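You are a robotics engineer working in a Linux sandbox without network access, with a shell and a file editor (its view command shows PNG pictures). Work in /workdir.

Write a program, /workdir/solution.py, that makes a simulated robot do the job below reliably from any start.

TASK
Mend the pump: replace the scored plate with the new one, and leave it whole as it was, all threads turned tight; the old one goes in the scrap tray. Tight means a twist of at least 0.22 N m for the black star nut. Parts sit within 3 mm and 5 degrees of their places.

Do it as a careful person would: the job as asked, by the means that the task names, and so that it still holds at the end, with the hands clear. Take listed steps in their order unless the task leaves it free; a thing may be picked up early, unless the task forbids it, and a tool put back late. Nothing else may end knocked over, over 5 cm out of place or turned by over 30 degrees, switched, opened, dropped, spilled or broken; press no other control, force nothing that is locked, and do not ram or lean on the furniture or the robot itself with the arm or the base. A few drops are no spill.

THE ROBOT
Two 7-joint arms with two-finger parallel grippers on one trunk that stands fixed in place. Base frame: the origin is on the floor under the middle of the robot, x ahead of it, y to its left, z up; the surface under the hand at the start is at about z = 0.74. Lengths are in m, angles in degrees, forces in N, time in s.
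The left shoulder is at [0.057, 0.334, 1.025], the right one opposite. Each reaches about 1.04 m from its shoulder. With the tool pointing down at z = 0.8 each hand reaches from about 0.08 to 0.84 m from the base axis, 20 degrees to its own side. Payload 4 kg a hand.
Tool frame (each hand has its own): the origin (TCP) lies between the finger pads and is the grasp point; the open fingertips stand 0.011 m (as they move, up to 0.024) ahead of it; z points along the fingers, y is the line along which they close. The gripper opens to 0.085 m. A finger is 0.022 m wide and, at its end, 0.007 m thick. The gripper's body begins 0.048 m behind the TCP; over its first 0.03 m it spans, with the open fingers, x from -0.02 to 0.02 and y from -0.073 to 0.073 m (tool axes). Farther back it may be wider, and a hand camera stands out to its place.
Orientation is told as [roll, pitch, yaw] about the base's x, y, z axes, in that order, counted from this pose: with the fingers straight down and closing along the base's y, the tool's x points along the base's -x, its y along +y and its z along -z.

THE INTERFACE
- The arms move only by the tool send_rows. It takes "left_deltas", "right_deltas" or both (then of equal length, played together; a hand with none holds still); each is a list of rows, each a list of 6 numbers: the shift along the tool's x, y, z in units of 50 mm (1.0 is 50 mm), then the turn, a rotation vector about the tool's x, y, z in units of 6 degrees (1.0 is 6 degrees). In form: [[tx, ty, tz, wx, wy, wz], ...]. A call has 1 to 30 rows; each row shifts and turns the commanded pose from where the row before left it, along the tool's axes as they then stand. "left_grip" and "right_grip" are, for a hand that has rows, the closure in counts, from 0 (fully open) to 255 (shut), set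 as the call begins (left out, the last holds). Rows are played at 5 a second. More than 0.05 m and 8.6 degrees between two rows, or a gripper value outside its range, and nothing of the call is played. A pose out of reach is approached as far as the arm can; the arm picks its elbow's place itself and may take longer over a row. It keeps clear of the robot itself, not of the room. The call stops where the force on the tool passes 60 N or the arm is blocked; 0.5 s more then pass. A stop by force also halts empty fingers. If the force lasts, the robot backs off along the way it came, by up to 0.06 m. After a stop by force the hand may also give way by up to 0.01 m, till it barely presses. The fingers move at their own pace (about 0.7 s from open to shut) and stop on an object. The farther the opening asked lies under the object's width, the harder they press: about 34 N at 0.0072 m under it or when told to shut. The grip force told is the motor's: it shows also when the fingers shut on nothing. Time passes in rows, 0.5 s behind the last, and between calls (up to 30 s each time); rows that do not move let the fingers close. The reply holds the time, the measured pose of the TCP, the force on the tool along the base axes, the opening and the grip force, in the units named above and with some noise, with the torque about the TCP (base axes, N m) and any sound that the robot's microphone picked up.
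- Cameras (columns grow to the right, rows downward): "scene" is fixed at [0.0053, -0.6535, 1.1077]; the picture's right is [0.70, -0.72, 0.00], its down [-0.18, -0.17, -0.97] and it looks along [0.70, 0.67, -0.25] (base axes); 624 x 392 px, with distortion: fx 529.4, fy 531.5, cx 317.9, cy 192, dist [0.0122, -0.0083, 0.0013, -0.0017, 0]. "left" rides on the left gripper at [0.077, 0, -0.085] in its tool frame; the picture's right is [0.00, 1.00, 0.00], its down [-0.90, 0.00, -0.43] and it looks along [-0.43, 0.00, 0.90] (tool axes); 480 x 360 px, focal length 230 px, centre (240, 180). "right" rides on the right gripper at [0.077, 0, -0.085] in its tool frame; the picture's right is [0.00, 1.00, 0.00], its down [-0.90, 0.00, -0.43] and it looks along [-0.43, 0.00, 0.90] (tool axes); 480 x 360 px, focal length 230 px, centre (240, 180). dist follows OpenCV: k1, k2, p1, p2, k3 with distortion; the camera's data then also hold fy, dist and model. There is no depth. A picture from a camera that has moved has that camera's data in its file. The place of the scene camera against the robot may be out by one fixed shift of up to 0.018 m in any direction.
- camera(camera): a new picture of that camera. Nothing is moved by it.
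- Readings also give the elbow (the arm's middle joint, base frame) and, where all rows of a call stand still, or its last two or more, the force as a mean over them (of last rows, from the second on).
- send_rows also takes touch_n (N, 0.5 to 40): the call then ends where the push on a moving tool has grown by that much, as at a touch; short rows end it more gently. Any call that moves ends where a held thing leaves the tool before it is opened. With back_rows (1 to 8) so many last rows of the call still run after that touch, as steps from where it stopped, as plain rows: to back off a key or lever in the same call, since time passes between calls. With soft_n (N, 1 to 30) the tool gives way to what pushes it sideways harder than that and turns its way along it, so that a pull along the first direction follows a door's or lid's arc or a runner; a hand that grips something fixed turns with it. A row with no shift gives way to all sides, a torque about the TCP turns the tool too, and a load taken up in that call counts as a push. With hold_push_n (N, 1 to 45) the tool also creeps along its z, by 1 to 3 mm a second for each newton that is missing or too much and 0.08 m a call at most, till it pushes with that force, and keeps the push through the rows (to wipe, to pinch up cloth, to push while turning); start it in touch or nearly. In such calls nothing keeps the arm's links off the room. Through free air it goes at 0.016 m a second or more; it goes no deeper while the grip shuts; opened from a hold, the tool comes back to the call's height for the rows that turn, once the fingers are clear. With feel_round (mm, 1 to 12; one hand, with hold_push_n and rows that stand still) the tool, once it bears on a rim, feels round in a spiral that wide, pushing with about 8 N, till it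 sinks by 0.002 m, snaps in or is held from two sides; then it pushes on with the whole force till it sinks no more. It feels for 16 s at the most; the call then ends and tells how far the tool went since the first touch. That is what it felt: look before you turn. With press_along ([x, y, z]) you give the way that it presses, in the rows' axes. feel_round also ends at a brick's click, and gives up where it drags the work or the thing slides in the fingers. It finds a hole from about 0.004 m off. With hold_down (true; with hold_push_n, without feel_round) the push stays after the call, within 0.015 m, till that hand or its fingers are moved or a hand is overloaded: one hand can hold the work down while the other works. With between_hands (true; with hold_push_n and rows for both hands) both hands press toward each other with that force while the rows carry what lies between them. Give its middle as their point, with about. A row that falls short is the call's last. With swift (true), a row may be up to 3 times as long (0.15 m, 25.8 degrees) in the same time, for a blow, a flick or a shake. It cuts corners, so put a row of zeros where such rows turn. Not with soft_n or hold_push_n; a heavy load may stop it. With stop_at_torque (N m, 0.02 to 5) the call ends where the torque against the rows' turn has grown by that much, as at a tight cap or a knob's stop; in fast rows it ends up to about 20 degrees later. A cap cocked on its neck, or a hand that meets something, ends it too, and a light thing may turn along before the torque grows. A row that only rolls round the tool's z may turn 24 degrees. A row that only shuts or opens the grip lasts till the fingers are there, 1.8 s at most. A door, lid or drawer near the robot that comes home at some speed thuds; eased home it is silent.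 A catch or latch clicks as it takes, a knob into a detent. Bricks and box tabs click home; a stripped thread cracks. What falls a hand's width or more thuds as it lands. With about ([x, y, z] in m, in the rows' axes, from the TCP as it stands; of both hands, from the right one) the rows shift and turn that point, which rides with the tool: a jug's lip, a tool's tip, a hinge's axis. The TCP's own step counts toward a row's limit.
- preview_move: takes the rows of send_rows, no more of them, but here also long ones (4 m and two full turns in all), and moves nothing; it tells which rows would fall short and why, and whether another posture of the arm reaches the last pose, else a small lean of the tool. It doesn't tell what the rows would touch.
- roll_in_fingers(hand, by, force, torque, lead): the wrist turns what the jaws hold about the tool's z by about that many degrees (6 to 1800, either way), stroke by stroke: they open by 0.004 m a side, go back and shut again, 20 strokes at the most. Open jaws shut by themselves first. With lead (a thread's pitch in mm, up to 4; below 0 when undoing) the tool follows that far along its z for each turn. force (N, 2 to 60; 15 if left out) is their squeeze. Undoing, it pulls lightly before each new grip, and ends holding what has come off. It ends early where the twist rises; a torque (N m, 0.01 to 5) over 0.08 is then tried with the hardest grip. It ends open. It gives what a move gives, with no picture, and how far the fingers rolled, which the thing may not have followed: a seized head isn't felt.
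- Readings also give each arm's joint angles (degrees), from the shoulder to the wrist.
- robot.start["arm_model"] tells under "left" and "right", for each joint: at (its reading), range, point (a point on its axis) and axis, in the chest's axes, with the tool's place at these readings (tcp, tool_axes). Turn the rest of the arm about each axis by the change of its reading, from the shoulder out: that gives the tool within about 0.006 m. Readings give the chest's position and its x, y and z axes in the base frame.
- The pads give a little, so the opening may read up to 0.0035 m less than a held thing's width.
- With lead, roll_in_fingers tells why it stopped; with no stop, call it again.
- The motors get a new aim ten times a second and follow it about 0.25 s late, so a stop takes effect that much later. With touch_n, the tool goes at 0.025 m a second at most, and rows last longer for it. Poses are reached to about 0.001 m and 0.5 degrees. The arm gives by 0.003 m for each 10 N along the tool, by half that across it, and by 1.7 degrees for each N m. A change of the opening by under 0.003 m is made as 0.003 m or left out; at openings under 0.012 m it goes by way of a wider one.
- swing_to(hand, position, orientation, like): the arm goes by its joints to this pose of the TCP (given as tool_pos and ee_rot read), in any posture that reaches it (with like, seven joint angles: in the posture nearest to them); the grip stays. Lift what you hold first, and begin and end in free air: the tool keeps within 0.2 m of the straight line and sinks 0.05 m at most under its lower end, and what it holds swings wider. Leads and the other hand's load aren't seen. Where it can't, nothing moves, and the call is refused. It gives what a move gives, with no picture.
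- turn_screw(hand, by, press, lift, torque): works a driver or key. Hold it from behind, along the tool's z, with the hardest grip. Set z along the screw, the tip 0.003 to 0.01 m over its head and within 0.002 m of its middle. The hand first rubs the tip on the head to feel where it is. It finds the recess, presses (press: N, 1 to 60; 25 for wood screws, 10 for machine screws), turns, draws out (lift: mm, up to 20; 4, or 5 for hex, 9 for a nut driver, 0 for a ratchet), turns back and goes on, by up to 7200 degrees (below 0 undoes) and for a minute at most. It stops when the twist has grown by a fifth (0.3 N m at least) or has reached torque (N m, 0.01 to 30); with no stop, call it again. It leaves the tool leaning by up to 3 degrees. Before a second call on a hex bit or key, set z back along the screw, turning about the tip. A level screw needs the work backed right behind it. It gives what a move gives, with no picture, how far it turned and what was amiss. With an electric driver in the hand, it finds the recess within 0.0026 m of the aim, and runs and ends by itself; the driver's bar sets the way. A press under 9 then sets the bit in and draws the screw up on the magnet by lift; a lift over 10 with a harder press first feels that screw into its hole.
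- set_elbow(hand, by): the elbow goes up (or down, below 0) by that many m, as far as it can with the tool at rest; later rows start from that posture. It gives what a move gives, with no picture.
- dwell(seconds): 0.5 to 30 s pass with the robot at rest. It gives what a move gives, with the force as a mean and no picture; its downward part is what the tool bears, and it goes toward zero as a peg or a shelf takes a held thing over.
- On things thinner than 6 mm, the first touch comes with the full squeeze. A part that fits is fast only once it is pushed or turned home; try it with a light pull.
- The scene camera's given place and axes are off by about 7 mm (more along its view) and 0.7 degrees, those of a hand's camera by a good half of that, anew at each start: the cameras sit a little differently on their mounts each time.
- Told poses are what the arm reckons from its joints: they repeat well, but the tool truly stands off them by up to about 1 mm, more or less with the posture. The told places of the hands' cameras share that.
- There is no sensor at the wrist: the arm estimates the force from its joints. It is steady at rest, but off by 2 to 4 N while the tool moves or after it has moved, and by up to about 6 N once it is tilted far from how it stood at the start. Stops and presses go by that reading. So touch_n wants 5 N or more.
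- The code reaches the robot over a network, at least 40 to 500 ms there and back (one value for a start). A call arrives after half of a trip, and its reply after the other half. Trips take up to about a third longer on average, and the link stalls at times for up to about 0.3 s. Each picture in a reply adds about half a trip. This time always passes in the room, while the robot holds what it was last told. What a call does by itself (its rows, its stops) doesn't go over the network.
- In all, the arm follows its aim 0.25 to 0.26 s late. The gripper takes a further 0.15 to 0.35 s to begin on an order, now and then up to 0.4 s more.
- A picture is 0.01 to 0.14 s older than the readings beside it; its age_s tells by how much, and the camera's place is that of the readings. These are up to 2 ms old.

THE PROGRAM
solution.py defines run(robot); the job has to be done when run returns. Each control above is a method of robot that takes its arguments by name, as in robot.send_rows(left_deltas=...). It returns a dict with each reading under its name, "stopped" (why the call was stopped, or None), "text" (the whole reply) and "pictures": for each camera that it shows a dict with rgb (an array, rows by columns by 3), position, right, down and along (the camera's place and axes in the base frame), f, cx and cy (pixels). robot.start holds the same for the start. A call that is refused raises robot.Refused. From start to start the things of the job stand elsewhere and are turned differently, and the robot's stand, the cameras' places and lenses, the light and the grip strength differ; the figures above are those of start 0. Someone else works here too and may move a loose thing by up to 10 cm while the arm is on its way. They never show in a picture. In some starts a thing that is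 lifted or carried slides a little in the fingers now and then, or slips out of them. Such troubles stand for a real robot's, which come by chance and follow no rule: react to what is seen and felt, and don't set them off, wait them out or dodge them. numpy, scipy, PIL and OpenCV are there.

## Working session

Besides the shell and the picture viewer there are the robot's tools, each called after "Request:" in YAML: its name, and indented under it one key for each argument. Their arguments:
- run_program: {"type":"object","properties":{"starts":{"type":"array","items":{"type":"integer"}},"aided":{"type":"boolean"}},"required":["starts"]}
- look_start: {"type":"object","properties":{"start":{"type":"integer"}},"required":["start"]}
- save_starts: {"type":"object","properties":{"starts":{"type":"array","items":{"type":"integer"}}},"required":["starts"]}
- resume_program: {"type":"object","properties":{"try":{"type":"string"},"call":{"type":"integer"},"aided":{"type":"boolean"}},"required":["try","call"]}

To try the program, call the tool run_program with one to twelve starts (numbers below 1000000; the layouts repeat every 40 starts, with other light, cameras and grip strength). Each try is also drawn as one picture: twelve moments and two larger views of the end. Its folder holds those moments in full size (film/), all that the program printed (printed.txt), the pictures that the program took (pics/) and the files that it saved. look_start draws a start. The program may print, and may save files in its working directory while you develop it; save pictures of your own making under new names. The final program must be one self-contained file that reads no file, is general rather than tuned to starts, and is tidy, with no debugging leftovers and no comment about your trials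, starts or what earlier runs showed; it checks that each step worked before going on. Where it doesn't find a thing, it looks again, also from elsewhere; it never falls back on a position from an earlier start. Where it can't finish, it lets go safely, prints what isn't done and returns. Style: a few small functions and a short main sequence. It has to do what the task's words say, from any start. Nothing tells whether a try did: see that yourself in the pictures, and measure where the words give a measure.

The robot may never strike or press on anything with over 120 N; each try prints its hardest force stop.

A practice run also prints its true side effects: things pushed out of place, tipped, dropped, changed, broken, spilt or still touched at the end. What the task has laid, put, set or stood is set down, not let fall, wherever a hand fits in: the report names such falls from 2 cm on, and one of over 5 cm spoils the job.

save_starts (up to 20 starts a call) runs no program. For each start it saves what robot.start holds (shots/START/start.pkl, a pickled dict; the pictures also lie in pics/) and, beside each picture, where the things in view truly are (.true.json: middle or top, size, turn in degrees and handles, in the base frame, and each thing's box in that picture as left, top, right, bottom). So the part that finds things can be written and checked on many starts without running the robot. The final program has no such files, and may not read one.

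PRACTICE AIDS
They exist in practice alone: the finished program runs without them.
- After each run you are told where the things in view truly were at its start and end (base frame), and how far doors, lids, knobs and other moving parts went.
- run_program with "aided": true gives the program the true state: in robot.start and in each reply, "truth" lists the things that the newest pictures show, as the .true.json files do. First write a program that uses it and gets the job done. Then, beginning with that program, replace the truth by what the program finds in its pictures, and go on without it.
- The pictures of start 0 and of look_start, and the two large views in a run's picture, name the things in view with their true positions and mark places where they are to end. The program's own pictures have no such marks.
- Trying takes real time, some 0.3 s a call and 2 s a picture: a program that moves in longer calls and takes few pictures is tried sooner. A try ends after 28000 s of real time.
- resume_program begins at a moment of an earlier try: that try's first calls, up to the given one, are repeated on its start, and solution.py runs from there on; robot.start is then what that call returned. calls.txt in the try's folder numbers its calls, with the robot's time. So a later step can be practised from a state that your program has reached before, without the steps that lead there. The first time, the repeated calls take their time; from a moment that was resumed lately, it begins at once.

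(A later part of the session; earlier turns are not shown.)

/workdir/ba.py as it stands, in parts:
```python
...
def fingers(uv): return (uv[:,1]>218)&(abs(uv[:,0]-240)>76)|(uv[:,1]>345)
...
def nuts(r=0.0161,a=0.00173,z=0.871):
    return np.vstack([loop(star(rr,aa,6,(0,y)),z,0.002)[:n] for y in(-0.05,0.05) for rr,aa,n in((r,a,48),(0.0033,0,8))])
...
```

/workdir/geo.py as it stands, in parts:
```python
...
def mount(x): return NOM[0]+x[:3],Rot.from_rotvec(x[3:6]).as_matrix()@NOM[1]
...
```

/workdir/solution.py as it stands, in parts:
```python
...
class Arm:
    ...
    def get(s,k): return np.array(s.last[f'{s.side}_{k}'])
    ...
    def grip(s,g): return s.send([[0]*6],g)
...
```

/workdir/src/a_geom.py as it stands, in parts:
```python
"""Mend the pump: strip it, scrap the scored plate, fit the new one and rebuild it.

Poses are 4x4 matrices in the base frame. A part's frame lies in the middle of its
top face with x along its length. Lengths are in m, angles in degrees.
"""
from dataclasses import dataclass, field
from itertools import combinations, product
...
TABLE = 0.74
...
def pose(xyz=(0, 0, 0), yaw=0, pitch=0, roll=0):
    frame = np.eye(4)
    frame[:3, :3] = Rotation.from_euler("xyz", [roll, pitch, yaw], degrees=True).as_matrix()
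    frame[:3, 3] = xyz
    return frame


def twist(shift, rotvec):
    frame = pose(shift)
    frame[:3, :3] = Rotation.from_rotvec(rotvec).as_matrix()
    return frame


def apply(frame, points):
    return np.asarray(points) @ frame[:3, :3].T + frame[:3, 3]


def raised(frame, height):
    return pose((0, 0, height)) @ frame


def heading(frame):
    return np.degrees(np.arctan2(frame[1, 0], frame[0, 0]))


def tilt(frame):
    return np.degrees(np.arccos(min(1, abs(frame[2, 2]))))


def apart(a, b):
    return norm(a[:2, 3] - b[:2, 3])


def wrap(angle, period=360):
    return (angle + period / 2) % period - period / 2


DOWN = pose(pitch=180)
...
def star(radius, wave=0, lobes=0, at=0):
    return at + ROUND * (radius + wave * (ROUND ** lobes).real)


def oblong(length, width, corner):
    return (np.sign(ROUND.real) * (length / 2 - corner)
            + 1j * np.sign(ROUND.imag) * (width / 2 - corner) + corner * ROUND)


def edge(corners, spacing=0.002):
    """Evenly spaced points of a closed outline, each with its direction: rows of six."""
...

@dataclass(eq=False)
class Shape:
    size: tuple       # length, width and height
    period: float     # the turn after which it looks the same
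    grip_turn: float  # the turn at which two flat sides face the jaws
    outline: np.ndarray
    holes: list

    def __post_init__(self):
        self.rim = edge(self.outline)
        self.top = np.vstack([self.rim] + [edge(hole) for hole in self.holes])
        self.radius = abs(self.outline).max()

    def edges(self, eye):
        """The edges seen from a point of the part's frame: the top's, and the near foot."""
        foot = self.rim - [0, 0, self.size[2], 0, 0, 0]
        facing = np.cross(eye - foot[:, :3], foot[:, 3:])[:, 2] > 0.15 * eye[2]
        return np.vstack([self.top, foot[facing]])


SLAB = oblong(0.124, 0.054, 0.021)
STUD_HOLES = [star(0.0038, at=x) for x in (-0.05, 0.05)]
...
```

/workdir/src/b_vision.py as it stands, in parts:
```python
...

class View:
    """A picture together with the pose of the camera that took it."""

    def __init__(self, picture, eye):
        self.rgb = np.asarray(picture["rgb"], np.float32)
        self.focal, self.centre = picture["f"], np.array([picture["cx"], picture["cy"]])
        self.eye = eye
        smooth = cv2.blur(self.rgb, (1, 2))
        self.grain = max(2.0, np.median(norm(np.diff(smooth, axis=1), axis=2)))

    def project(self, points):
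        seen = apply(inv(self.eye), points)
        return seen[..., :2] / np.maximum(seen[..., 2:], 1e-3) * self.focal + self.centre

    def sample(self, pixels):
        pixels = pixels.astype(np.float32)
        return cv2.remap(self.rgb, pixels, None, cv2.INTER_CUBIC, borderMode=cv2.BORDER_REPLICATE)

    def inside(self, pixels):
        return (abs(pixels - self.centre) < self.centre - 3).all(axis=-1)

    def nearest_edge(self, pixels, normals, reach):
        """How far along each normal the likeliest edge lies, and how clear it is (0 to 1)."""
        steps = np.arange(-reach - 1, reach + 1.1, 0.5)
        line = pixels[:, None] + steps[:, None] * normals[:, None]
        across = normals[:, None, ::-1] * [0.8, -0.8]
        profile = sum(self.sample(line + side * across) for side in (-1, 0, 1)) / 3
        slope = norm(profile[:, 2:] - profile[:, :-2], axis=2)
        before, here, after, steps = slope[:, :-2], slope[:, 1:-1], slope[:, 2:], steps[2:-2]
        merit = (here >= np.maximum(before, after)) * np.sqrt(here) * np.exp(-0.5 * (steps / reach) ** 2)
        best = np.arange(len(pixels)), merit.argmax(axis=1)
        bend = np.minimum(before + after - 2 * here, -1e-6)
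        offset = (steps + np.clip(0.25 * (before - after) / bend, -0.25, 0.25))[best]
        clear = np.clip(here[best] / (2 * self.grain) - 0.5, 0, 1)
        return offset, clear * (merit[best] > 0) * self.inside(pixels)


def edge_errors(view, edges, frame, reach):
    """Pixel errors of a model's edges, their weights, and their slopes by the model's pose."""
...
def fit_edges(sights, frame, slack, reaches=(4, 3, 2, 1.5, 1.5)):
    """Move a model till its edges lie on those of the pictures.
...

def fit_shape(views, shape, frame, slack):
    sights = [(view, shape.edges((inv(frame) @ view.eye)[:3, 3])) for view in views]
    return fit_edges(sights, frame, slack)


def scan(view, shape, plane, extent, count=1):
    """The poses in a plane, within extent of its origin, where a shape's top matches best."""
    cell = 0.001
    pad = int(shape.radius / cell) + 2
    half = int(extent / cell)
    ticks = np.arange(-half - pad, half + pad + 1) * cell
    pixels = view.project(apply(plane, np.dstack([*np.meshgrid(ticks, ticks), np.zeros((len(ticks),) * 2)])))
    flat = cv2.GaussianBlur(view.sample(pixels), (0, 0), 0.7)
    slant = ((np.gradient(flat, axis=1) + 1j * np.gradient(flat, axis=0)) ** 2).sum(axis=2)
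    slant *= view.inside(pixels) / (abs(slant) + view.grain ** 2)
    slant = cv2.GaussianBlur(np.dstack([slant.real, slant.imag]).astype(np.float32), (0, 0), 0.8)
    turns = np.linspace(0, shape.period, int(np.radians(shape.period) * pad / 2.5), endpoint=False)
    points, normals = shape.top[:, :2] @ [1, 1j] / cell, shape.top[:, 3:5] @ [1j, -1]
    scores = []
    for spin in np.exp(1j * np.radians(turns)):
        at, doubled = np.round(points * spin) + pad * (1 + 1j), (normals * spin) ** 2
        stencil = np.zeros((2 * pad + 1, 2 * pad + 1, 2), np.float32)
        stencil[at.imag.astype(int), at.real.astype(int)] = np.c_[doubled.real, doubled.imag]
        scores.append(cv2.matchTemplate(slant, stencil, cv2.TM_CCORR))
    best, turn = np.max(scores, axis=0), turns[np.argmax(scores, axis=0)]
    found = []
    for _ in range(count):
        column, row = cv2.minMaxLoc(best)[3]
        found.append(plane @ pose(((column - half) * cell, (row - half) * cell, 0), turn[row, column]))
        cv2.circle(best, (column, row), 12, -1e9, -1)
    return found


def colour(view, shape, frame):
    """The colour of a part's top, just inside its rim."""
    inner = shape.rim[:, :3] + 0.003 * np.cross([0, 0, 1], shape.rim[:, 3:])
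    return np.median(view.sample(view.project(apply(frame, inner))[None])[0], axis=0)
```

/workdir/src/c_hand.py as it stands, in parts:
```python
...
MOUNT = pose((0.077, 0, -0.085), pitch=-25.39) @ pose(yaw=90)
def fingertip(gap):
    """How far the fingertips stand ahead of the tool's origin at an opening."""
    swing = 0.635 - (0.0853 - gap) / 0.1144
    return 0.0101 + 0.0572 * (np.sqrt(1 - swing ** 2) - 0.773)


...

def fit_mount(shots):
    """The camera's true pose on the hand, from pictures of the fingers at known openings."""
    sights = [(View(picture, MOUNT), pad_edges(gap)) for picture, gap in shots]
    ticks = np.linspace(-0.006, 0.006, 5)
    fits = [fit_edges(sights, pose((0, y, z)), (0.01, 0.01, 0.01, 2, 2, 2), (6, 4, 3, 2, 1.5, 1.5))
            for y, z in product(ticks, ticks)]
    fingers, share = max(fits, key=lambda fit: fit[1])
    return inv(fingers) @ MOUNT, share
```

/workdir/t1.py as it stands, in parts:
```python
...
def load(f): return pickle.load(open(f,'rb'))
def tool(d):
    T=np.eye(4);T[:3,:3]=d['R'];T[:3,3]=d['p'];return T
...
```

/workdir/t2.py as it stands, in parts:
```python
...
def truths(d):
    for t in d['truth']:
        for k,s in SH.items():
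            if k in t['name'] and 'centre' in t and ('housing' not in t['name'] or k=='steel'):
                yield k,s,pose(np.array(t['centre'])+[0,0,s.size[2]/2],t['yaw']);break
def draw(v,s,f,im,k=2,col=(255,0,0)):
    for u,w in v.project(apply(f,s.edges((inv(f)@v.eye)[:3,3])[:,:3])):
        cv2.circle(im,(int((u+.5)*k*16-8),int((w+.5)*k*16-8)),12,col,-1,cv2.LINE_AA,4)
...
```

```bash
cd /workdir; cat > t4.py <<'E'
from t2 import *
from scipy.optimize import least_squares
def shapefit(make,p0,items):
    # items: (view,frame)
    p=np.array(p0,float);frames=[f for v,f in items]
    for it,reach in enumerate((3,2,2,1.5,1.5,1.5)):
        s=make(p);J=[];E=[];W=[]
        for i,(v,_) in enumerate(items):
            frames[i],sh=fit_shape([v],s,frames[i],(.003,.003,1e-5,1,1,10))
            e=s.edges((inv(frames[i])@v.eye)[:3,3])
            err,cl,sl=edge_errors(v,e,frames[i],reach)
            cols=[]
            for k in range(len(p)):
                q=p.copy();q[k]+=1e-5;s2=make(q)
                dense=np.vstack([edge(o,5e-5) for o in [s2.outline]+s2.holes]);dense0=np.vstack([edge(o,5e-5) for o in [s.outline]+s.holes])
                from scipy.spatial import cKDTree
                d=dense[cKDTree(dense[:,:2]).query(e[:,:2])[1],:3]-e[:,:3]
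                d[:,2]=np.where(e[:,2]<0,s.size[2]-s2.size[2],0)
                n=np.cross([0,0,1],e[:,3:]);d=n*(d*n).sum(1)[:,None]+d*[0,0,1]
                d0=dense0[cKDTree(dense0[:,:2]).query(e[:,:2])[1],:3]-e[:,:3];d-=n*(d0*n).sum(1)[:,None]
                cols.append((sl[:,:3]*d).sum(1)/1e-5)
            J.append(np.array(cols).T);E.append(err);W.append(cl/(1+(err/(reach/4))**2))
        J,E,W=map(np.concatenate,(J,E,W))
        p+=np.linalg.solve((J.T*W)@J+1e5*np.eye(len(p)),(J.T*W)@E)
    print(p*1e3,'med',np.median(abs(E)))
def items(names,kind):
    out=[]
    for n in names:
        d=load(f'runs/007_start0/{n}.pkl');v=View(d['pic'],tool(d)@M)
        for k,s,g in truths(d):
            if k==kind and apart(g,tool(d))<.07: out.append((v,scan(v,s,g,.01)[0]))
    return out
def wav(r,a,b,n): return ROUND*(r+a*(ROUND**n).real+b*(ROUND**(2*n)).real)
for nm in (['rotor0_t2'],['rotor1_t2'],['rotor0_t1','rotor1_t1'],['s_after_steel_1','s_after_steel_2','s_after_clear_1','s_after_clear_2']):
  shapefit(lambda p:Shape((0,0,p[4]),90,45,wav(*p[:3],4),[oblong(p[3],p[3],1e-4)]),[.016,.004,0,.0096,.017],items(nm,'rotor'))
for nm in (['nut0_t2'],['nut1_t2'],['nut0_t1','nut1_t1'],['nut0_0','nut1_0']):
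  shapefit(lambda p:Shape((0,0,p[4]),60,0,wav(*p[:3],6),[star(p[3])]),[.0161,.0017,0,.0033,.016],items(nm,'nut'))
def cham(r):
    c=np.roll(star(r,at=.017),180);c=c[c.real>0];return np.append(c,-c)
for nm in (['score_t2'],['score_t1'],['score_g1','score_g2'],['s_plate_1']):
  shapefit(lambda p:Shape((0,0,p[5]),180,0,oblong(*p[:3]),[star(p[3],at=x) for x in(-.05,.05)]+[star(p[4],at=x) for x in(-.017,.017)]),[.124,.054,.021,.0038,.0072,.01],items(nm,'score'))
for nm in (['steel_t2'],['steel_t1'],['steel_g1','steel_g2']):
  shapefit(lambda p:Shape((0,0,p[5]),180,0,oblong(*p[:3]),[star(p[3],at=x) for x in(-.05,.05)]+[cham(p[4])]),[.124,.054,.021,.0038,.0215,.018],items(nm,'steel'))
for nm in (['clear_t2'],['clear_t1'],['clear_g1','clear_g2']):
  shapefit(lambda p:Shape((0,0,p[4]),180,0,oblong(*p[:3]),[star(p[3],at=x) for x in(-.05,.05)]),[.124,.054,.021,.0038,.012],items(nm,'clear'))
E
python3 t4.py; python3 - <<'E'
from t2 import *
ims=[]
for s in (0,1,5,11):
    st=load(f'shots/{s}/start.pkl');p=st['pictures']['right'];e=np.eye(4);e[:3,:3]=np.array([p['right'],p['down'],p['along']]).T;e[:3,3]=p['position']
    v=View(p,e);t=load('layouts.pkl')[s]['pump scrap'];g=pose((*t['top'][:2],.77),t['yaw'])
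    f,sh=fit_shape([v],TRAY,scan(v,TRAY,g,.02)[0],(.003,.003,1e-5,.01,.01,10));print((f-g)[:3,3]*1e3,sh,colour(v,TRAY,f))
    im=cv2.resize(np.asarray(p['rgb']),None,fx=3,fy=3,interpolation=cv2.INTER_CUBIC);draw(v,TRAY,f,im,3,(0,255,255));u,w=(v.project(g[:3,3])*3).astype(int);ims.append(im[w-150:w+150,u-200:u+200])
cv2.imwrite('v/a.png',np.hstack(ims)[...,::-1])
E
```

```text
[15.54  3.53  0.07 10.18 17.  ] med 0.06408955156803131
[15.72  3.58  0.04 10.03 17.91] med 0.20667189359664917
[15.94  3.57  0.04  9.75 16.5 ] med 0.08185132592916489
[16.03  3.61  0.04  9.96 16.78] med 0.14966493844985962
[16.32  1.73  0.03  3.29 16.  ] med 0.1216045655310154
[16.39  1.74 -0.09  3.32 16.  ] med 0.12670862674713135
[16.26  1.74  0.01  3.13 16.84] med 0.17909108102321625
[15.9   1.77 -0.01  3.2  13.9 ] med 0.17447113245725632
[123.    53.42  19.8    3.47   7.36  10.  ] med 0.07216033339500427
[123.66  53.64  20.32   3.45   7.31  10.  ] med 0.0917595624923706
[123.67  53.58  19.98   3.63   7.43   8.8 ] med 0.13329938799142838
[123.91  53.92  20.32   3.79   7.43  10.  ] med 0.10239849239587784
[123.74  53.53  19.68   3.6   21.57  18.  ] med 0.09840751811861992
[123.62  53.81  20.11   3.58  21.56  18.  ] med 0.16583699733018875
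[123.66  53.77  20.17   3.64  21.67  19.46] med 0.1969761624932289
[122.85  53.19  19.72   3.78  12.  ] med 0.0621698834002018
[123.59  53.55  20.07   3.73  12.  ] med 0.07675527781248093
[123.73  53.47  19.88   3.7   11.6 ] med 0.10328678414225578
[-2.74 -3.36 -0.  ] 0.39528584 [117.54  47.44  44.15]
[-5.54 -1.56 -0.  ] 0.32286862 [163.46  63.73  59.1 ]
[-3.48 -1.24 -0.  ] 0.55709547 [163.33  58.23  51.18]
[-9.65 -5.53 -0.  ] 0.53445774 [142.4   41.26  35.43]
```

View /workdir/v/a.png

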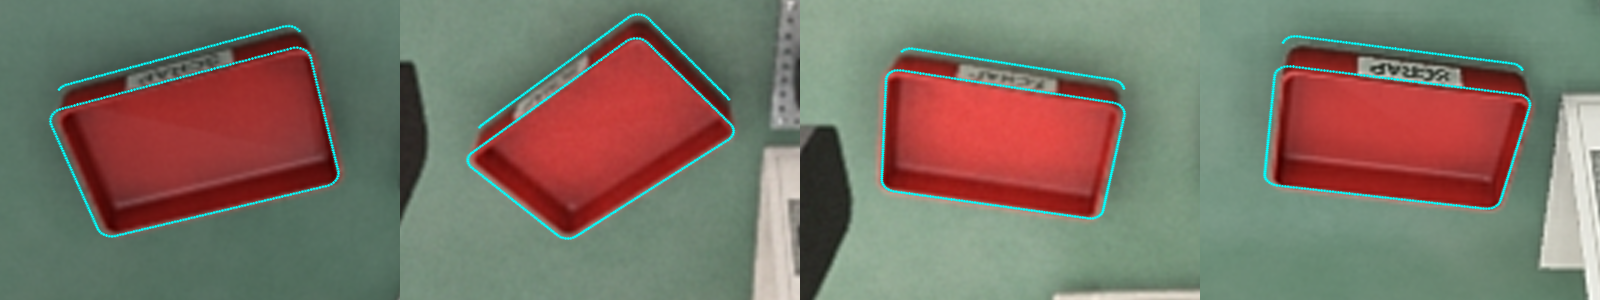

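```bash
cd /workdir; python3 - <<'E'
import re
s=open('src/a_geom.py').read()
i=s.index('SLAB = oblong')
s=s[:i]+'''SLAB = oblong(0.1236, 0.0536, 0.02)
STUD_HOLES = [star(0.0036, at=x) for x in (-0.05, 0.05)]
SHAFT_HOLES = [star(0.0074, at=x) for x in (-0.017, 0.017)]
CHAMBER = np.array([p for p in np.roll(star(0.0216, at=0.017), 180) if p.real > 0])
PLATE = Shape(0.054, 0.010, 180, SLAB, STUD_HOLES + SHAFT_HOLES)
HOUSING = Shape(0.054, 0.018, 180, SLAB, STUD_HOLES + [np.append(CHAMBER, -CHAMBER)])
COVER = Shape(0.054, 0.012, 180, SLAB, STUD_HOLES)
ROTOR = Shape(0.0313, 0.017, 90, star(0.0159, -0.0036, 4), [oblong(0.0099, 0.0099, 1e-4) * 1j ** 0.5])
NUT = Shape(0.0324, 0.016, 60, star(0.01625, 0.00174, 6), [star(0.0032)])
TRAY = Shape(0.11, 0.03, 180, oblong(0.176, 0.116, 0.012), [])
'''
i=s.index('@dataclass');j=s.index('SLAB = oblong')
s=s[:i]+'''@dataclass(eq=False)
class Shape:
    width: float   # between the jaws
    height: float
    period: float  # the turn after which it looks the same
    outline: np.ndarray
    holes: list

    def __post_init__(self):
        self.rim = edge(self.outline)
        self.foot = self.rim - [0, 0, self.height, 0, 0, 0]
        self.top = np.vstack([self.rim] + [edge(hole) for hole in self.holes])
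        self.radius = abs(self.outline).max()

    def edges(self, eye):
        """The edges seen from a point of the part's frame: the top's, and the near foot."""
        facing = np.cross(eye - self.foot[:, :3], self.foot[:, 3:])[:, 2] > 0.15 * eye[2]
        return np.vstack([self.top, self.foot[facing]])


'''+s[j:]
s=s.replace("top face with x along its length.","top face, with x along its length and y the line along which it is gripped.\n").replace("\n Lengths are","\nLengths are").replace("from dataclasses import dataclass, field","from dataclasses import dataclass")
open('src/a_geom.py','w').write(s)

s=open('src/b_vision.py').read()
s=s.replace('''    """A picture together with the pose of the camera that took it."""

    def __init__(self, picture, eye):''','''    """A hand camera's picture, with the hand's pose and opening when it was taken."""

    def __init__(self, picture, tool, mount, gap):''').replace("        self.eye = eye\n","        self.tool, self.eye, self.gap = tool, tool @ mount, gap\n")
s=s.replace('''    def inside(self, pixels):
        return (abs(pixels - self.centre) < self.centre - 3).all(axis=-1)
''','''    def shows(self, points):
        """Which points lie in the picture and not behind the hand."""
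        shown = (abs(self.project(points) - self.centre) < self.centre - 4).all(axis=-1)
        lens, local = apply(inv(self.tool), self.eye[:3, 3]), apply(inv(self.tool), points)
        for side in (0.0095, -0.0105):
            share = (lens[0] - side) / np.maximum(lens[0] - local[..., 0], 1e-6)
            _, y, z = np.moveaxis(lens + (local - lens) * share[..., None], -1, 0)
            hand = (z < -0.042) | (z < fingertip(self.gap) + 0.001) & (abs(y) > self.gap / 2 - 0.001)
            shown &= (share > 0.999) | ~hand
        return shown
''').replace(" * (merit[best] > 0) * self.inside(pixels)"," * (merit[best] > 0)")
i=s.index('def fit_shape');j=s.index('def colour')
s=s[:i]+'''def fit_shape(views, shape, frame, slack):
    """Fit a shape to views; the share found is that of the worst, and low if little shows."""
    sights, shown = [], []
    for view in views:
        edges = shape.edges((inv(frame) @ view.eye)[:3, 3])
        keep = view.shows(apply(frame, edges[:, :3]))
        if keep.mean() < 0.3:
            return frame, 0
        sights.append((view, edges[keep]))
        shown.append(min(1, keep.mean() / 0.6))
    frame, _ = fit_edges(sights, frame, slack)
    return frame, min(fit_edges([sight], frame, FIXED, [1.5])[1] * part for sight, part in zip(sights, shown))


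def scan(view, shape, plane, extent, count=1):
    """The poses in a plane, within extent of its origin, where a shape's top matches best."""
    cell = max(0.001, extent / 200)
    pad, half = int(shape.radius / cell) + 2, int(extent / cell)
    ticks = np.arange(-half - pad, half + pad + 1) * cell
    grid = apply(plane, np.dstack([*np.meshgrid(ticks, ticks), np.zeros((len(ticks),) * 2)]))
    flat = cv2.GaussianBlur(view.sample(view.project(grid)), (0, 0), 0.7)
    slant = ((np.gradient(flat, axis=1) + 1j * np.gradient(flat, axis=0)) ** 2).sum(axis=2)
    slant *= view.shows(grid) / (abs(slant) + view.grain ** 2)
    slant = cv2.GaussianBlur(np.dstack([slant.real, slant.imag]).astype(np.float32), (0, 0), 0.8)
    turns = np.linspace(0, shape.period, int(np.radians(shape.period) * pad / 2.5), endpoint=False)
    points, normals = shape.top[:, :2] @ [1, 1j] / cell, shape.top[:, 3:5] @ [1j, -1]
    scores = []
    for spin in np.exp(1j * np.radians(turns)):
        at, doubled = np.round(points * spin) + pad * (1 + 1j), (normals * spin) ** 2
        stencil = np.zeros((2 * pad + 1, 2 * pad + 1, 2), np.float32)
        stencil[at.imag.astype(int), at.real.astype(int)] = np.c_[doubled.real, doubled.imag]
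        scores.append(cv2.matchTemplate(slant, stencil, cv2.TM_CCORR))
    best, turn = np.max(scores, axis=0), turns[np.argmax(scores, axis=0)]
    found = []
    for _ in range(count):
        column, row = cv2.minMaxLoc(best)[3]
        found.append(plane @ pose(((column - half) * cell, (row - half) * cell, 0), turn[row, column]))
        cv2.circle(best, (column, row), int(0.7 * pad), -1e9, -1)
    return found


def warmth(view, shape, frame):
    """The logarithm of red over blue on a part's top, just inside its rim."""
    inner = apply(frame, shape.rim[:, :3] + 0.003 * np.cross([0, 0, 1], shape.rim[:, 3:]))
    red, _, blue = np.median(view.sample(view.project(inner[view.shows(inner)])[None])[0], axis=0)
    return np.log((abs(red) + 3) / (abs(blue) + 3))
'''
s=s.replace('''class View:''','''FIXED = (1e-6, 1e-6, 1e-6, 1e-4, 1e-4, 1e-4)
FLAT = (0.003, 0.003, 1e-4, 0.01, 0.01, 10)
LEVEL = (0.003, 0.003, 0.002, 0.01, 0.01, 10)
FREE = (0.003, 0.003, 0.003, 5, 5, 10)


class View:''')
open('src/b_vision.py','w').write(s)

s=open('src/c_hand.py').read()
s=s.replace("View(picture, MOUNT)","View(picture, pose(), MOUNT, gap)").replace("ticks = np.linspace(-0.006, 0.006, 5)","ticks = np.linspace(-0.012, 0.012, 9)")
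s=s.replace('''def fit_mount''','''def hand_points(gap):
    """Points on the outside of the hand, in the tool's frame: fingers, body and camera."""
    half, tip = gap / 2, fingertip(gap)
    profile = [(0.011, half, tip), (0.011, half + 0.0075, tip), (0.011, half + 0.008, tip - 0.01),
               (0.012, half + 0.018, tip - 0.025), (0.02, half + 0.026, tip - 0.04),
               (0.02, 0.073, -0.048), (0.02, 0.073, -0.078), (0.04, 0.04, -0.09), (0.05, 0.05, -0.16)]
    points = [(x * a, y * b, z) for x, y, z in profile for a in (-1, 0, 1) for b in (-1, 1)]
    return np.array(points + list(product((0.05, 0.1), (-0.025, 0.025), (-0.07, -0.12))))


def fit_mount''')
open('src/c_hand.py','w').write(s)
E
cat > src/d_arm.py <<'E'


# ---------------------------------------------------------------- the arms

class Failed(Exception):
    """The job cannot be finished."""


class Lost(Exception):
    """A part is not where it was thought to be."""


class Arm:
    OPEN = 0.0853
    REACH = 0.731  # from the shoulder to the wrist
    WRIST = 0.31   # from the wrist to the tool's origin

    def __init__(self, robot, side):
        self.robot, self.side, self.reply = robot, side, robot.start
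        self.sign = 1 if side == "left" else -1
        self.shoulder = np.array([0.057, 0.334 * self.sign, 1.025])
        self.rest = pose((0.36, 0.43 * self.sign, 0.87), 10 * self.sign) @ DOWN
        self.mount = MOUNT
        self.part = self.hold = None  # what the jaws hold, and its pose in the tool's frame

    def reading(self, name):
        return np.array(self.reply[f"{self.side}_{name}"], float)

    @property
    def tool(self):
        return pose(self.reading("tool_pos"), *self.reading("ee_rot")[::-1]) @ DOWN

    @property
    def gap(self):
        return float(self.reading("finger_gap"))

    def stretch(self, tool):
        return norm(apply(tool, (0, 0, -self.WRIST)) - self.shoulder)

    def leaning(self, tool):
        """The pose with the wrist tipped toward the shoulder as far as the reach demands."""
        axis = tool[:3, :3].T @ np.cross(tool[:3, 3] - self.shoulder, [0, 0, 1])
        for angle in np.radians(np.arange(0, 35, 0.5)):
            leant = tool @ twist((0, 0, 0), axis / norm(axis) * angle)
            if self.stretch(leant) <= self.REACH:
                break
        return leant

    def numbers(self, tool, near):
        """A pose as x, y, z, yaw, pitch and roll, with the yaw counted from near."""
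        yaw, pitch, roll = Rotation.from_matrix((tool @ DOWN)[:3, :3]).as_euler("ZYX", degrees=True)
        return np.array([*tool[:3, 3], near + wrap(yaw - near), pitch, roll])

    def line(self, goal, step):
        """Poses from here to a goal, turning the way that the last joint allows."""
        start = self.numbers(self.tool, self.sign * (150 - self.reading("joint angles")[6]))
        end = self.numbers(goal, self.sign * 120)
        count = int(max(norm((end - start)[:3]) / step, norm((end - start)[3:]) / 7)) + 2
        return [pose(n[:3], *n[3:]) @ DOWN for n in np.linspace(start, end, count)]

    def send(self, rows, **options):
        """Play rows; gives why they were stopped, if they were."""
        self.reply = self.robot.send_rows(**{f"{self.side}_deltas": rows}, **options)
        if self.part and self.gap < self.part.shape.width - 0.006:
            self.part.pose = self.tool @ self.hold
            self.part = None
            raise Lost("it slipped out of the fingers")
        return self.reply["stopped"]

    def follow(self, path, still=0, **options):
        rows = []
        for before, after in zip(path, path[1:]):
            step = inv(before) @ after
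            row = np.r_[step[:3, 3] / 0.05, Rotation.from_matrix(step[:3, :3]).as_rotvec(degrees=True) / 6]
            pieces = int(max(norm(row[:3]) / 0.95, norm(row[3:]) / 1.4)) + 1
            rows += [(row / pieces).tolist()] * pieces
        rows += [[0.0] * 6] * still
        for first in range(0, len(rows), 30):
            stopped = self.send(rows[first:first + 30], **options)
            if stopped:
                return stopped

    def move(self, goal, step=0.02, **options):
        return self.follow(self.line(goal, step), **options)

    def open_to(self, gap):
        counts = int(np.clip(255 * (1 - gap / self.OPEN), 0, 255))
        self.send([[0.0] * 6], **{f"{self.side}_grip": counts})

    def let_go(self, gap):
        if self.part:
            self.part.pose, self.part = self.tool @ self.hold, None
        self.open_to(gap)

    def picture(self):
        self.send([[0.0] * 6] * 2)
        return self.robot.camera(camera=self.side)["pictures"][self.side]

    def view(self):
        picture = self.picture()
        return View(picture, self.tool, self.mount, self.gap)

    def calibrate(self):
        shots = []
        for gap in (0.032, 0.054, self.OPEN):
            self.open_to(gap)
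            shots.append((self.picture(), self.gap))
        self.mount, share = fit_mount(shots)
        return share > 0.7
E
cat > src/e_bench.py <<'E'


# ---------------------------------------------------------------- the bench and what lies on it

PLATE_TOP, HOUSING_TOP, COVER_TOP, NUT_TOP = TABLE + np.array([0.085, 0.103, 0.115, 0.131])
ROTOR_TOP, STUD_TOP, TRAY_FLOOR = TABLE + np.array([0.102, 0.123, 0.004])
# The pump as upright boxes: middle along its axis, half length, half width and top.
PUMP_BOXES = [(0.025, 0.102, 0.058, TABLE + 0.013), (0, 0.066, 0.038, TABLE + 0.052),
              (0.095, 0.032, 0.02, TABLE + 0.055), (0, 0.01, 0.05, TABLE + 0.07), (0, 0.068, 0.027, NUT_TOP)]
# Tool places for a look over the bench, for the left arm: position, yaw and pitch.
STATIONS = [((0.63, 0.06, 1.0), 0, -15), ((0.63, 0.26, 1.0), 0, -15), ((0.47, 0.1, 1.0), 0, 0),
            ((0.47, 0.36, 1.0), 0, 0), ((0.7, 0.2, 0.97), 90, 0), ((0.66, 0.44, 0.97), 60, 0)]
GOOD_FIT = 0.55


@dataclass(eq=False)
class Part:
    name: str
    shape: Shape
    warmth: float
    pose: np.ndarray = None
    home: np.ndarray = None  # its pose in the whole pump
    arm: Arm = None          # the arm that fits it there

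    def at(self, goal, within=0.002):
        turn = wrap(heading(self.pose) - heading(goal), self.shape.period)
        return (norm((self.pose - goal)[:3, 3]) < within and tilt(self.pose) < 4
                and (self.shape is NUT or abs(turn) < 4))

    def matches(self, views, guess, slack):
        """Its pose near a guess, if both its edges and its colour are seen there."""
        frame, share = fit_shape(views, self.shape, guess, slack)
        if share > GOOD_FIT and abs(warmth(views[-1], self.shape, frame) - self.warmth) < 0.38:
            return frame


class Bench:
    def __init__(self, robot):
        self.arms = [Arm(robot, "left"), Arm(robot, "right")]
        self.pump = None
        self.tray = Part("scrap tray", TRAY, 1.05)
        self.new_plate = Part("new plate", PLATE, 0)
        self.old_plate = Part("scored plate", PLATE, 0.7)
        self.housing = Part("rotor housing", HOUSING, 0)
        self.cover = Part("clear cover", COVER, -0.15)
        self.rotors = [Part("rotor", ROTOR, -0.85) for _ in range(2)]
        self.nuts = [Part("star nut", NUT, 0) for _ in range(2)]

    def others(self, part):
        parts = [self.tray, self.new_plate, self.old_plate, self.housing, self.cover, *self.rotors, *self.nuts]
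        return [other for other in parts if other is not part and other.pose is not None]

    def distances(self, points, part):
        """How far points are beside, and how far above, each thing other than the part."""
        boxes = [(other.pose, other.shape.outline.real.max(), other.shape.outline.imag.max(), other.pose[2, 3])
                 for other in self.others(part)]
        if self.pump is not None:
            boxes += [(self.pump @ pose((middle, 0, 0)), *sizes) for middle, *sizes in PUMP_BOXES]
        beside, above = [np.ones(len(points))], [points[:, 2] - TABLE]
        for frame, length, width, top in boxes:
            outside = abs(apply(inv(pose(frame[:3, 3], heading(frame))), points)[:, :2]) - [length, width]
            beside.append(norm(np.maximum(outside, 0), axis=1) + np.minimum(outside.max(axis=1), 0))
            above.append(points[:, 2] - top)
        return np.array(beside), np.array(above)

    def travel(self, arm, goal):
        """Take a hand to a goal, over what is in its way, once the other hand is out of it."""
        for other in self.arms:
            if other is not arm and apart(other.tool, other.rest) > 0.03 and goal is not arm.rest:
                self.travel(other, other.rest)
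        points = hand_points(arm.gap)
        if arm.part:
            points = np.vstack([points, apply(arm.hold, arm.part.shape.foot[::3, :3])])
        for _ in range(3):
            path = arm.line(goal, 0.025)
            places = np.array([tool[:3, 3] for tool in path])
            needed = []
            for tool in path:
                beside, above = self.distances(apply(tool, points), arm.part)
                needed.append(tool[2, 3] + np.max(0.012 - above[beside < 0.025], initial=-1))
            needed[0], needed[-1] = np.maximum([needed[0], needed[-1]], places[[0, -1], 2])
            heights = np.max(needed - 1.2 * norm(places[:, None, :2] - places[:, :2], axis=2), axis=1)
            heights = np.maximum(heights, min(places[[0, -1], 2]))
            route = [raised(tool, height - tool[2, 3]) for tool, height in zip(path, heights)] + [goal]
            stopped = arm.follow([arm.tool] + [arm.leaning(tool) for tool in route])
            if stopped:
                arm.move(arm.leaning(raised(arm.tool, 0.03)))
            elif norm((arm.tool - goal)[:3, 3]) < 0.008:
                return
        raise Failed(f"the {arm.side} hand could not get where it had to")

    def tour(self, near):
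        """Views of the bench, beginning with those closest to a point."""
        stops = [(arm, pose((x, y * arm.sign, z), yaw * arm.sign, pitch) @ DOWN)
                 for arm in self.arms for (x, y, z), yaw, pitch in STATIONS]
        for arm, tool in sorted(stops, key=lambda stop: norm(stop[1][:2, 3] - near)):
            self.travel(arm, tool)
            yield arm.view()

    def sightings(self, view, part, top):
        """Where a view shows something like a part with its top at a height."""
        plane = pose((*apply(view.eye, (0, -0.03, 0.3))[:2], top))
        found = [part.matches([view], guess, FLAT) for guess in scan(view, part.shape, plane, 0.3, 8)]
        return [frame for frame in found if frame is not None]

    def search(self, part, near):
        for view in self.tour(near):
            for frame in self.sightings(view, part, TABLE + part.shape.height):
                if all(norm((frame - other.pose)[:3, 3]) > 0.02 for other in self.others(part)):
                    part.pose = frame
                    return
        raise Failed(f"the {part.name} was not found")

    def views_over(self, arm, tool):
        """Two views for a close look: from a little aside, then from the given pose."""
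        aside = (arm.shoulder - tool[:3, 3]) * [1, 1, 0]
        views = []
        for stop in (pose(0.05 * aside / norm(aside) + [0, 0, 0.04]) @ tool, tool):
            self.travel(arm, stop)
            views.append(arm.view())
        return views

    def nearest_arm(self, frame):
        return min(self.arms, key=lambda arm: norm(frame[:3, 3] - arm.shoulder))

    def reaches(self, arm, frame):
        return arm.stretch(pose(frame[:3, 3] + [0, 0, 0.03]) @ DOWN) < arm.REACH

    def measure_pump(self, guesses):
        """Find the pump's pose by a close look at both nuts. Its x points at the motor."""
        def between(a, b):
            return pose((a + b)[:3, 3] / 2, np.degrees(np.arctan2(*(a - b)[1::-1, 3])))
        middle = between(*guesses)
        arm = self.arms[0] if self.reaches(self.arms[0], middle) else self.nearest_arm(middle)
        over = raised(middle, 0.045) @ pose(yaw=180 * (arm.sign * middle[1, 0] < 0)) @ DOWN
        views = self.views_over(arm, over)
        for nut, guess in zip(self.nuts, guesses):
            nut.pose = nut.matches(views, scan(views[-1], NUT, guess, 0.012)[0], LEVEL)
        if any(nut.pose is None for nut in self.nuts) or abs(apart(*(nut.pose for nut in self.nuts)) - 0.1) > 0.002:
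            self.nuts[0].pose = self.nuts[1].pose = None
            return None
        self.pump = between(*(nut.pose for nut in self.nuts))
        if self.pump[1, 0] > 0:
            self.pump = self.pump @ pose(yaw=180)
        return arm

    def find_pump(self):
        for view in self.tour((0.65, 0.05)):
            for pair in combinations(self.sightings(view, self.nuts[0], NUT_TOP), 2):
                arm = abs(apart(*pair) - 0.1) < 0.006 and self.measure_pump(pair)
                if arm:
                    return arm
        raise Failed("the pump was not found")

    def survey(self):
        """Learn how the cameras sit, and where everything is."""
        for arm in self.arms:
            for spot in (arm.rest, pose((0, -0.15 * arm.sign, 0)) @ arm.rest):
                self.travel(arm, spot)
                if arm.calibrate():
                    break
            else:
                raise Failed(f"the {arm.side} camera does not show the fingers")
        self.search(self.tray, (0.65, -0.25))
        self.search(self.new_plate, (0.6, 0.22))
        arm = self.find_pump()
        for part, top in ((self.new_plate, PLATE_TOP), (self.old_plate, PLATE_TOP),
                          (self.housing, HOUSING_TOP), (self.cover, COVER_TOP)):
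            part.home, part.arm = raised(self.pump, top - NUT_TOP), arm
        for part in (self.old_plate, self.housing, self.cover):
            part.pose = part.home
        for nut in self.nuts:
            nut.arm = arm if self.reaches(arm, raised(nut.pose, 0.01)) else self.nearest_arm(nut.pose)

    def find_rotors(self):
        """Look at the bared rotors, and put first the one that has room for the jaws."""
        arm = self.housing.arm
        views = self.views_over(arm, tool_for(arm, self.cover, self.cover.home, 0.045))
        for rotor, along in zip(self.rotors, (0.017, -0.017)):
            guess = scan(views[-1], ROTOR, self.pump @ pose((along, 0, ROTOR_TOP - NUT_TOP)), 0.004)[0]
            rotor.pose, rotor.arm = rotor.matches(views, guess, LEVEL), arm
            if rotor.pose is None:
                raise Failed("a rotor was not found on its shaft")
        self.rotors.sort(key=lambda rotor: abs(wrap(heading(rotor.pose) - heading(self.pump), 90)))

    def free_spot(self, part, arms, refused):
        """A roomy place in front of the pump that the given arms reach."""
        def merit(spot):
            room = self.distances(apply(spot, part.shape.rim[::4, :3]), part)[0].min()
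            side = np.mean([arm.sign for arm in arms])
            return min(room, 0.07) - 0.08 * norm(spot[:2, 3] - [0.47, 0.15 * side])
        spots = [pose((x, y, TABLE + part.shape.height), 90)
                 for x in np.arange(0.38, 0.62, 0.02) for y in np.arange(-0.44, 0.45, 0.02)]
        spots = [spot for spot in spots if all(self.reaches(arm, raised(spot, 0.15)) for arm in arms)
                 and all(apart(spot, other) > 0.08 for other in refused)]
        return max(spots, key=merit)
E
cat > src/f_skills.py <<'E'


# ---------------------------------------------------------------- handling the parts

HOVER = 0.04
TIGHT = 0.4  # N m at the wrist


def turns_of(arm, shape, frame):
    """The like-looking turns of a part's frame that suit an arm, the handiest first."""
    frames = [frame @ pose(yaw=turn) for turn in np.arange(0, 360, shape.period)]
    frames.sort(key=lambda turned: abs(wrap(heading(turned) - 70 * arm.sign)))
    return frames[:max(1, int(180 / shape.period))]


def grip_on(shape, shift=0):
    """The tool's pose in a part's frame, with the fingertips just above the part's foot."""
    return pose((shift, 0, 0.003 - shape.height + fingertip(shape.width))) @ DOWN


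def tool_for(arm, part, frame, height=0):
    return raised(turns_of(arm, part.shape, frame)[0] @ grip_on(part.shape), height)


def on_pump(bench, frame):
    return apart(frame, bench.pump) < 0.07 and frame[2, 3] > PLATE_TOP - 0.005


def over_pegs(part, frame):
    """How far above a pose on the pump a part is free of its studs or shaft."""
    pegs = ROTOR_TOP if part.shape is ROTOR else STUD_TOP
    return max(0, pegs + part.shape.height - frame[2, 3])


def plan_grip(bench, arm, part):
    """The grip and opening that leave the most room round the hand."""
    shape = part.shape
    if on_pump(bench, part.pose):
        return tool_for(arm, part, part.pose), shape.width + (0.008 if shape is ROTOR else 0.014)
    shifts = np.arange(-0.04, 0.041, 0.01) if shape.outline is SLAB else [0]
    options = []
    for frame, shift, spare in product(turns_of(arm, shape, part.pose), shifts, (0.016, 0.008)):
        tool = frame @ grip_on(shape, shift)
        room = np.maximum(*bench.distances(apply(tool, hand_points(shape.width + spare)), part)).min()
        merit = min(room, 0.008) - 0.05 * abs(shift) + 0.1 * spare - max(0, arm.stretch(tool) - arm.REACH)
        options.append((round(merit, 5), tool, shape.width + spare))
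    return max(options, key=lambda option: option[0])[1:]


def look_at(bench, arm, part, tool):
    """Measure a part's pose from close above its grip."""
    views = bench.views_over(arm, raised(tool, HOVER))
    frame = part.matches(views, scan(views[-1], part.shape, part.pose, 0.02)[0], LEVEL)
    if frame is None:
        raise Lost("it is not where it was")
    part.pose = frame


def look_in_hand(arm):
    """Measure how the held part sits between the fingers."""
    part, view = arm.part, arm.view()
    guess = scan(view, part.shape, arm.tool @ arm.hold, 0.012)[0]
    guess = guess @ pose(yaw=wrap(heading(arm.tool @ arm.hold) - heading(guess) + part.shape.period / 2, 360)
                         // part.shape.period * part.shape.period)
    frame = part.matches([view], guess, (0.003, 0.003, 0.001, 0.2, 3, 5))
    if frame is not None:
        arm.hold = inv(arm.tool) @ frame
    return frame is not None


def roll(arm, **options):
    arm.reply = arm.robot.roll_in_fingers(hand=arm.side, **options)
    return arm.reply["stopped"] or ""


def unscrew(arm):
    for _ in range(6):
        if "come off" in roll(arm, by=-1800, lead=-1, force=30):
            return
    raise Failed("a star nut did not come off")


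def pick(bench, arm, part):
    """Take a part from wherever it lies, and lift it clear."""
    arm.open_to(arm.OPEN)
    for _ in range(3):
        thought = part.pose
        look_at(bench, arm, part, plan_grip(bench, arm, part)[0])
        if part.at(thought, 0.008):
            break
    if part.home is None:
        part.home = part.pose
    tool, gap = plan_grip(bench, arm, part)
    arm.open_to(gap)
    arm.move(arm.leaning(raised(tool, 0.02)), still=1)
    if arm.move(arm.leaning(tool), 0.005, touch_n=8) and arm.tool[2, 3] > tool[2, 3] + 0.002:
        arm.move(arm.leaning(raised(arm.tool, HOVER)))
        raise Lost("the fingers met something")
    hold = inv(arm.tool) @ part.pose
    fitted = on_pump(bench, part.pose)
    if part.shape is NUT and fitted:
        unscrew(arm)
    arm.open_to(0)
    if abs(arm.gap - part.shape.width) > 0.004:
        arm.open_to(min(arm.OPEN, max(gap, arm.gap + 0.008)))
        arm.move(arm.leaning(raised(arm.tool, HOVER)))
        raise Lost("the jaws missed it")
    arm.part = part
    arm.hold = hold @ pose(yaw=-round(wrap(heading(DOWN @ hold)) / part.shape.period) * part.shape.period)
    free = over_pegs(part, arm.tool @ hold) + 0.004 if fitted else 0.004
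    arm.move(arm.leaning(raised(arm.tool, free)), 0.005)
    arm.move(arm.leaning(raised(arm.tool, 0.015 if fitted else 0.03)))


def carry_over(bench, arm, goal, height):
    """Bring the held part over a goal; gives the like-looking goal that suits the arm."""
    goal = turns_of(arm, arm.part.shape, goal)[0]
    bench.travel(arm, raised(goal, height) @ inv(arm.hold))
    look_in_hand(arm)
    return goal


def lower(arm, goal, free):
    """Lower the held part onto a goal, true by the height free; gives how far it stays above."""
    for height in (free + 0.008, free + 0.004, free + 0.002):
        arm.move(arm.leaning(raised(goal, height) @ inv(arm.hold)), 0.01, still=2)
    arm.move(arm.leaning(raised(goal, -0.006) @ inv(arm.hold)), 0.003, touch_n=6)
    return (arm.tool @ arm.hold - goal)[2, 3]


def release(arm):
    """Open, and draw the hand straight up."""
    arm.let_go(arm.part.shape.width + 0.009)
    arm.move(arm.leaning(raised(arm.tool, HOVER)), 0.01)


def park(bench, arm, takers):
    """Set the held part down on the table, where the takers reach it."""
    refused = []
    while len(refused) < 4:
        spot = carry_over(bench, arm, bench.free_spot(arm.part, takers, refused), 0.03)
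        if lower(arm, spot, 0) < 0.005:
            part = arm.part
            release(arm)
            part.pose = pose((*part.pose[:2, 3], spot[2, 3]), heading(part.pose))
            return True
        refused.append(spot)
        arm.move(raised(arm.tool, 0.03))
    raise Failed("no free place was found on the table")


def scrap(bench, arm):
    """Lay the held plate in the tray; tells whether it is seen lying there."""
    part, tray = arm.part, bench.tray
    goal = carry_over(bench, arm, raised(tray.pose, TRAY_FLOOR + PLATE.height - tray.pose[2, 3]), 0.06)
    if lower(arm, goal, 0) > 0.012:
        arm.move(arm.leaning(raised(arm.tool, 0.06)))
        return False
    release(arm)
    part.pose = goal
    look_at(bench, arm, part, tool_for(arm, part, goal, 0.02))
    return part.at(goal, 0.025)


def screw_on(arm, nut):
    for _ in range(5):
        if "torque" in roll(arm, by=1800, lead=1, force=20, torque=TIGHT):
            return True
    return False


def seat(bench, arm):
    """Fit the held part in its place on the pump; tells whether it is seen sitting there."""
    part = arm.part
    free = over_pegs(part, part.home)
    goal = carry_over(bench, arm, part.home, free + 0.015)
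    rests = 0.006 if part.shape is NUT else 0
    above = lower(arm, goal, free)
    for _ in range(3):
        if above < rests + 0.0013:
            break
        arm.send([[0.0] * 6] * 5, hold_push_n=10, feel_round=2.5)
        above = (arm.tool @ arm.hold - goal)[2, 3]
    if above > rests + 0.0013:
        arm.move(arm.leaning(raised(arm.tool, free + 0.015 - above)), 0.005)
        return False
    tight = True
    if part.shape is NUT:
        arm.part = None
        tight = screw_on(arm, part)
        arm.move(arm.leaning(raised(arm.tool, HOVER)), 0.01)
    else:
        release(arm)
    part.pose = goal
    arm.open_to(arm.OPEN)
    look_at(bench, arm, part, tool_for(arm, part, goal))
    return tight and part.at(goal)


def handle(bench, part, arm, deliver):
    """Get a part into an arm's hand and deliver it, until that is seen to have worked."""
    for _ in range(8):
        try:
            if not arm.part:
                picker = arm if bench.reaches(arm, part.pose) else bench.nearest_arm(part.pose)
                pick(bench, picker, part)
                if picker is not arm:
                    park(bench, picker, bench.arms)
                    continue
            if deliver(bench, arm):
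                return
        except Lost:
            bench.search(part, part.pose[:2, 3])
    raise Failed(f"the {part.name} could not be put in its place")


def take_off(bench, part):
    handle(bench, part, part.arm, lambda bench, arm: park(bench, arm, [arm]))


def put_on(bench, part):
    handle(bench, part, part.arm, seat)


def clear_hands(bench):
    for arm in sorted(bench.arms, key=lambda arm: apart(arm.tool, arm.rest), reverse=True):
        if arm.part:
            park(bench, arm, [arm])
        bench.travel(arm, arm.rest)


def run(robot):
    bench = Bench(robot)
    try:
        bench.survey()
        for part in (*bench.nuts, bench.cover, bench.housing):
            take_off(bench, part)
        bench.find_rotors()
        for rotor in bench.rotors:
            take_off(bench, rotor)
        handle(bench, bench.old_plate, bench.nearest_arm(bench.tray.pose), scrap)
        for part in (bench.new_plate, *bench.rotors[::-1], bench.housing, bench.cover, *bench.nuts):
            put_on(bench, part)
        print("The pump is mended.")
    except (Failed, robot.Refused) as trouble:
        print(f"Not done: {trouble}.")
    clear_hands(bench)
E
cat > dev.py <<'E'


# ======================= DEV WRAPPER (not in the final program) =======================
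import pickle, functools, traceback, builtins
np.set_printoptions(suppress=True, precision=1, linewidth=250)
DEV = dict(n=0, truth=None, clock=0, depth=0, tag='', calls=0)
def log(*a): builtins.print(f"[{DEV['clock']:6.0f} c{DEV['calls']}]", ' ' * DEV['depth'], *a, flush=True)
def fmt(T): return 'None' if T is None else f"{T[:3,3]*1e3} y{heading(T):.1f} t{tilt(T):.1f}"
KEY = {'scrap tray': 'scrap tray', 'new plate': 'new plate', 'scored plate': 'scored plate', 'rotor housing': 'steel', 'clear cover': 'clear', 'rotor': 'blue rotor', 'star nut': 'nut'}
def vs_truth(part, T):
    c = [t for t in DEV['truth'] or [] if KEY[part.name] in t['name'] and 'centre' in t]
    if not c or T is None: return ''
    t = min(c, key=lambda t: norm(np.array(t['centre']) - T[:3, 3]))
    return f"err{(T[:3,3]-np.array(t['centre'])-[0,0,part.shape.height/2])*1e3} truetilt {t['tilt']}"
class Spy:
    def __init__(s, r): s._r = r; s.start = r.start; s.Refused = r.Refused
    def __getattr__(s, name):
        f = getattr(s._r, name)
        def g(**kw):
            rep = f(**kw); DEV['calls'] += 1
            DEV['clock'] = rep.get('clock', DEV['clock'])
            if rep.get('truth'): DEV['truth'] = rep['truth']
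            extra = {k: v for k, v in rep.items() if not k.startswith(('left', 'right', 'chest', 'text', 'truth', 'pictures', 'clock')) and v}
            if extra and name != 'camera' and not (list(extra) == ['stopped'] and 'touch_n' in kw and 'left the' not in extra['stopped']): log('  *', name, {k: v for k, v in kw.items() if 'deltas' not in k}, extra)
            return rep
        return g
def trace(owner, name, before=None, after=None):
    f = getattr(owner, name) if owner else globals()[name]
    @functools.wraps(f)
    def g(*a, **k):
        if before: log(name, before(*a, **k)); DEV['depth'] += 1
        try:
            r = f(*a, **k)
        except (Lost, Failed) as e:
            if not getattr(e, 'told', 0): log('!!', name, repr(e)); e.told = 1
            raise
        finally:
            if before: DEV['depth'] -= 1
        if after:
            m = after(r, *a, **k)
            if m is not None: log('>', name, m)
        return r
    if owner: setattr(owner, name, g)
    else: globals()[name] = g
_view = Arm.view
def view(arm):
    v = _view(arm); DEV['n'] += 1; v.n = DEV['n']
    pickle.dump(dict(rgb=v.rgb.astype(np.uint8), f=v.focal, tool=v.tool, mount=arm.mount, gap=v.gap, truth=DEV['truth'], side=arm.side, hold=arm.hold if arm.part else None, part=arm.part and arm.part.name), open(f"v{v.n:03d}.pkl", 'wb'))
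    return v
Arm.view = view
_fs = fit_shape
def fit_shape(views, shape, frame, slack):
    r = _fs(views, shape, frame, slack); DEV['fit'] = r; return r
def _m(r, part, views, guess, slack):
    f, sh = DEV['fit']
    if slack is FLAT and sh < 0.45: return None
    w = warmth(views[-1], part.shape, f) if sh else 0
    return f"{part.name} v{[v.n for v in views]} {'ok' if r is not None else 'NO'} sh{sh:.2f} w{w:.2f} {fmt(f)} {vs_truth(part, f)}"
trace(Part, 'matches', after=_m)
trace(Arm, 'calibrate', after=lambda r, a: f"{a.side} {r} {(a.mount-MOUNT)[:3,3]*1e3} {Rotation.from_matrix((a.mount@inv(MOUNT))[:3,:3]).as_rotvec(degrees=True)}")
trace(Bench, 'search', lambda b, p, n: p.name)
trace(Bench, 'travel')
trace(Bench, 'measure_pump', after=lambda r, b, g: f"{r and r.side} {fmt(b.pump)}")
trace(None, 'handle', lambda b, p, a, d: f"{p.name} {a.side} {d.__name__}")
trace(None, 'pick', lambda b, a, p: f"{a.side} {fmt(p.pose)}", lambda r, b, a, p: f"gap {a.gap*1e3:.1f}")
trace(None, 'look_in_hand', after=lambda r, a: fmt(DOWN @ a.hold))
trace(None, 'lower', after=lambda r, a, g, f: f"above {r*1e3:.1f} off {(a.tool@a.hold-g)[:2,3]*1e3} yaw {wrap(heading(a.tool@a.hold)-heading(g)):.1f} F {a.reading('wrist_force')}")
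for n in ('park', 'scrap', 'seat'): trace(None, n, after=lambda r, *a: r)
_move = Arm.move
def move(arm, goal, step=0.02, **k):
    r = _move(arm, goal, step, **k)
    if DEV.get('moves') and (k.get('still') or k.get('touch_n')): log('    mv', (arm.tool - goal)[:3, 3] * 1e3, Rotation.from_matrix((arm.tool @ inv(goal))[:3, :3]).as_rotvec(degrees=True))
    return r
Arm.move = move
DEV['moves'] = 1
_run = run
def run(robot):
    try: _run(Spy(robot))
    except Exception: traceback.print_exc(); builtins.print(traceback.format_exc())
    log('END')
E
cat > build.sh <<'E'
#!/bin/bash
# ./build.sh [extra files appended]
cd /workdir; cat src/*.py > core.py; cat core.py "$@" > solution.py; python3 -c "import solution"
E
chmod +x build.sh; ./build.sh dev.py
```

```text
(no output)
```

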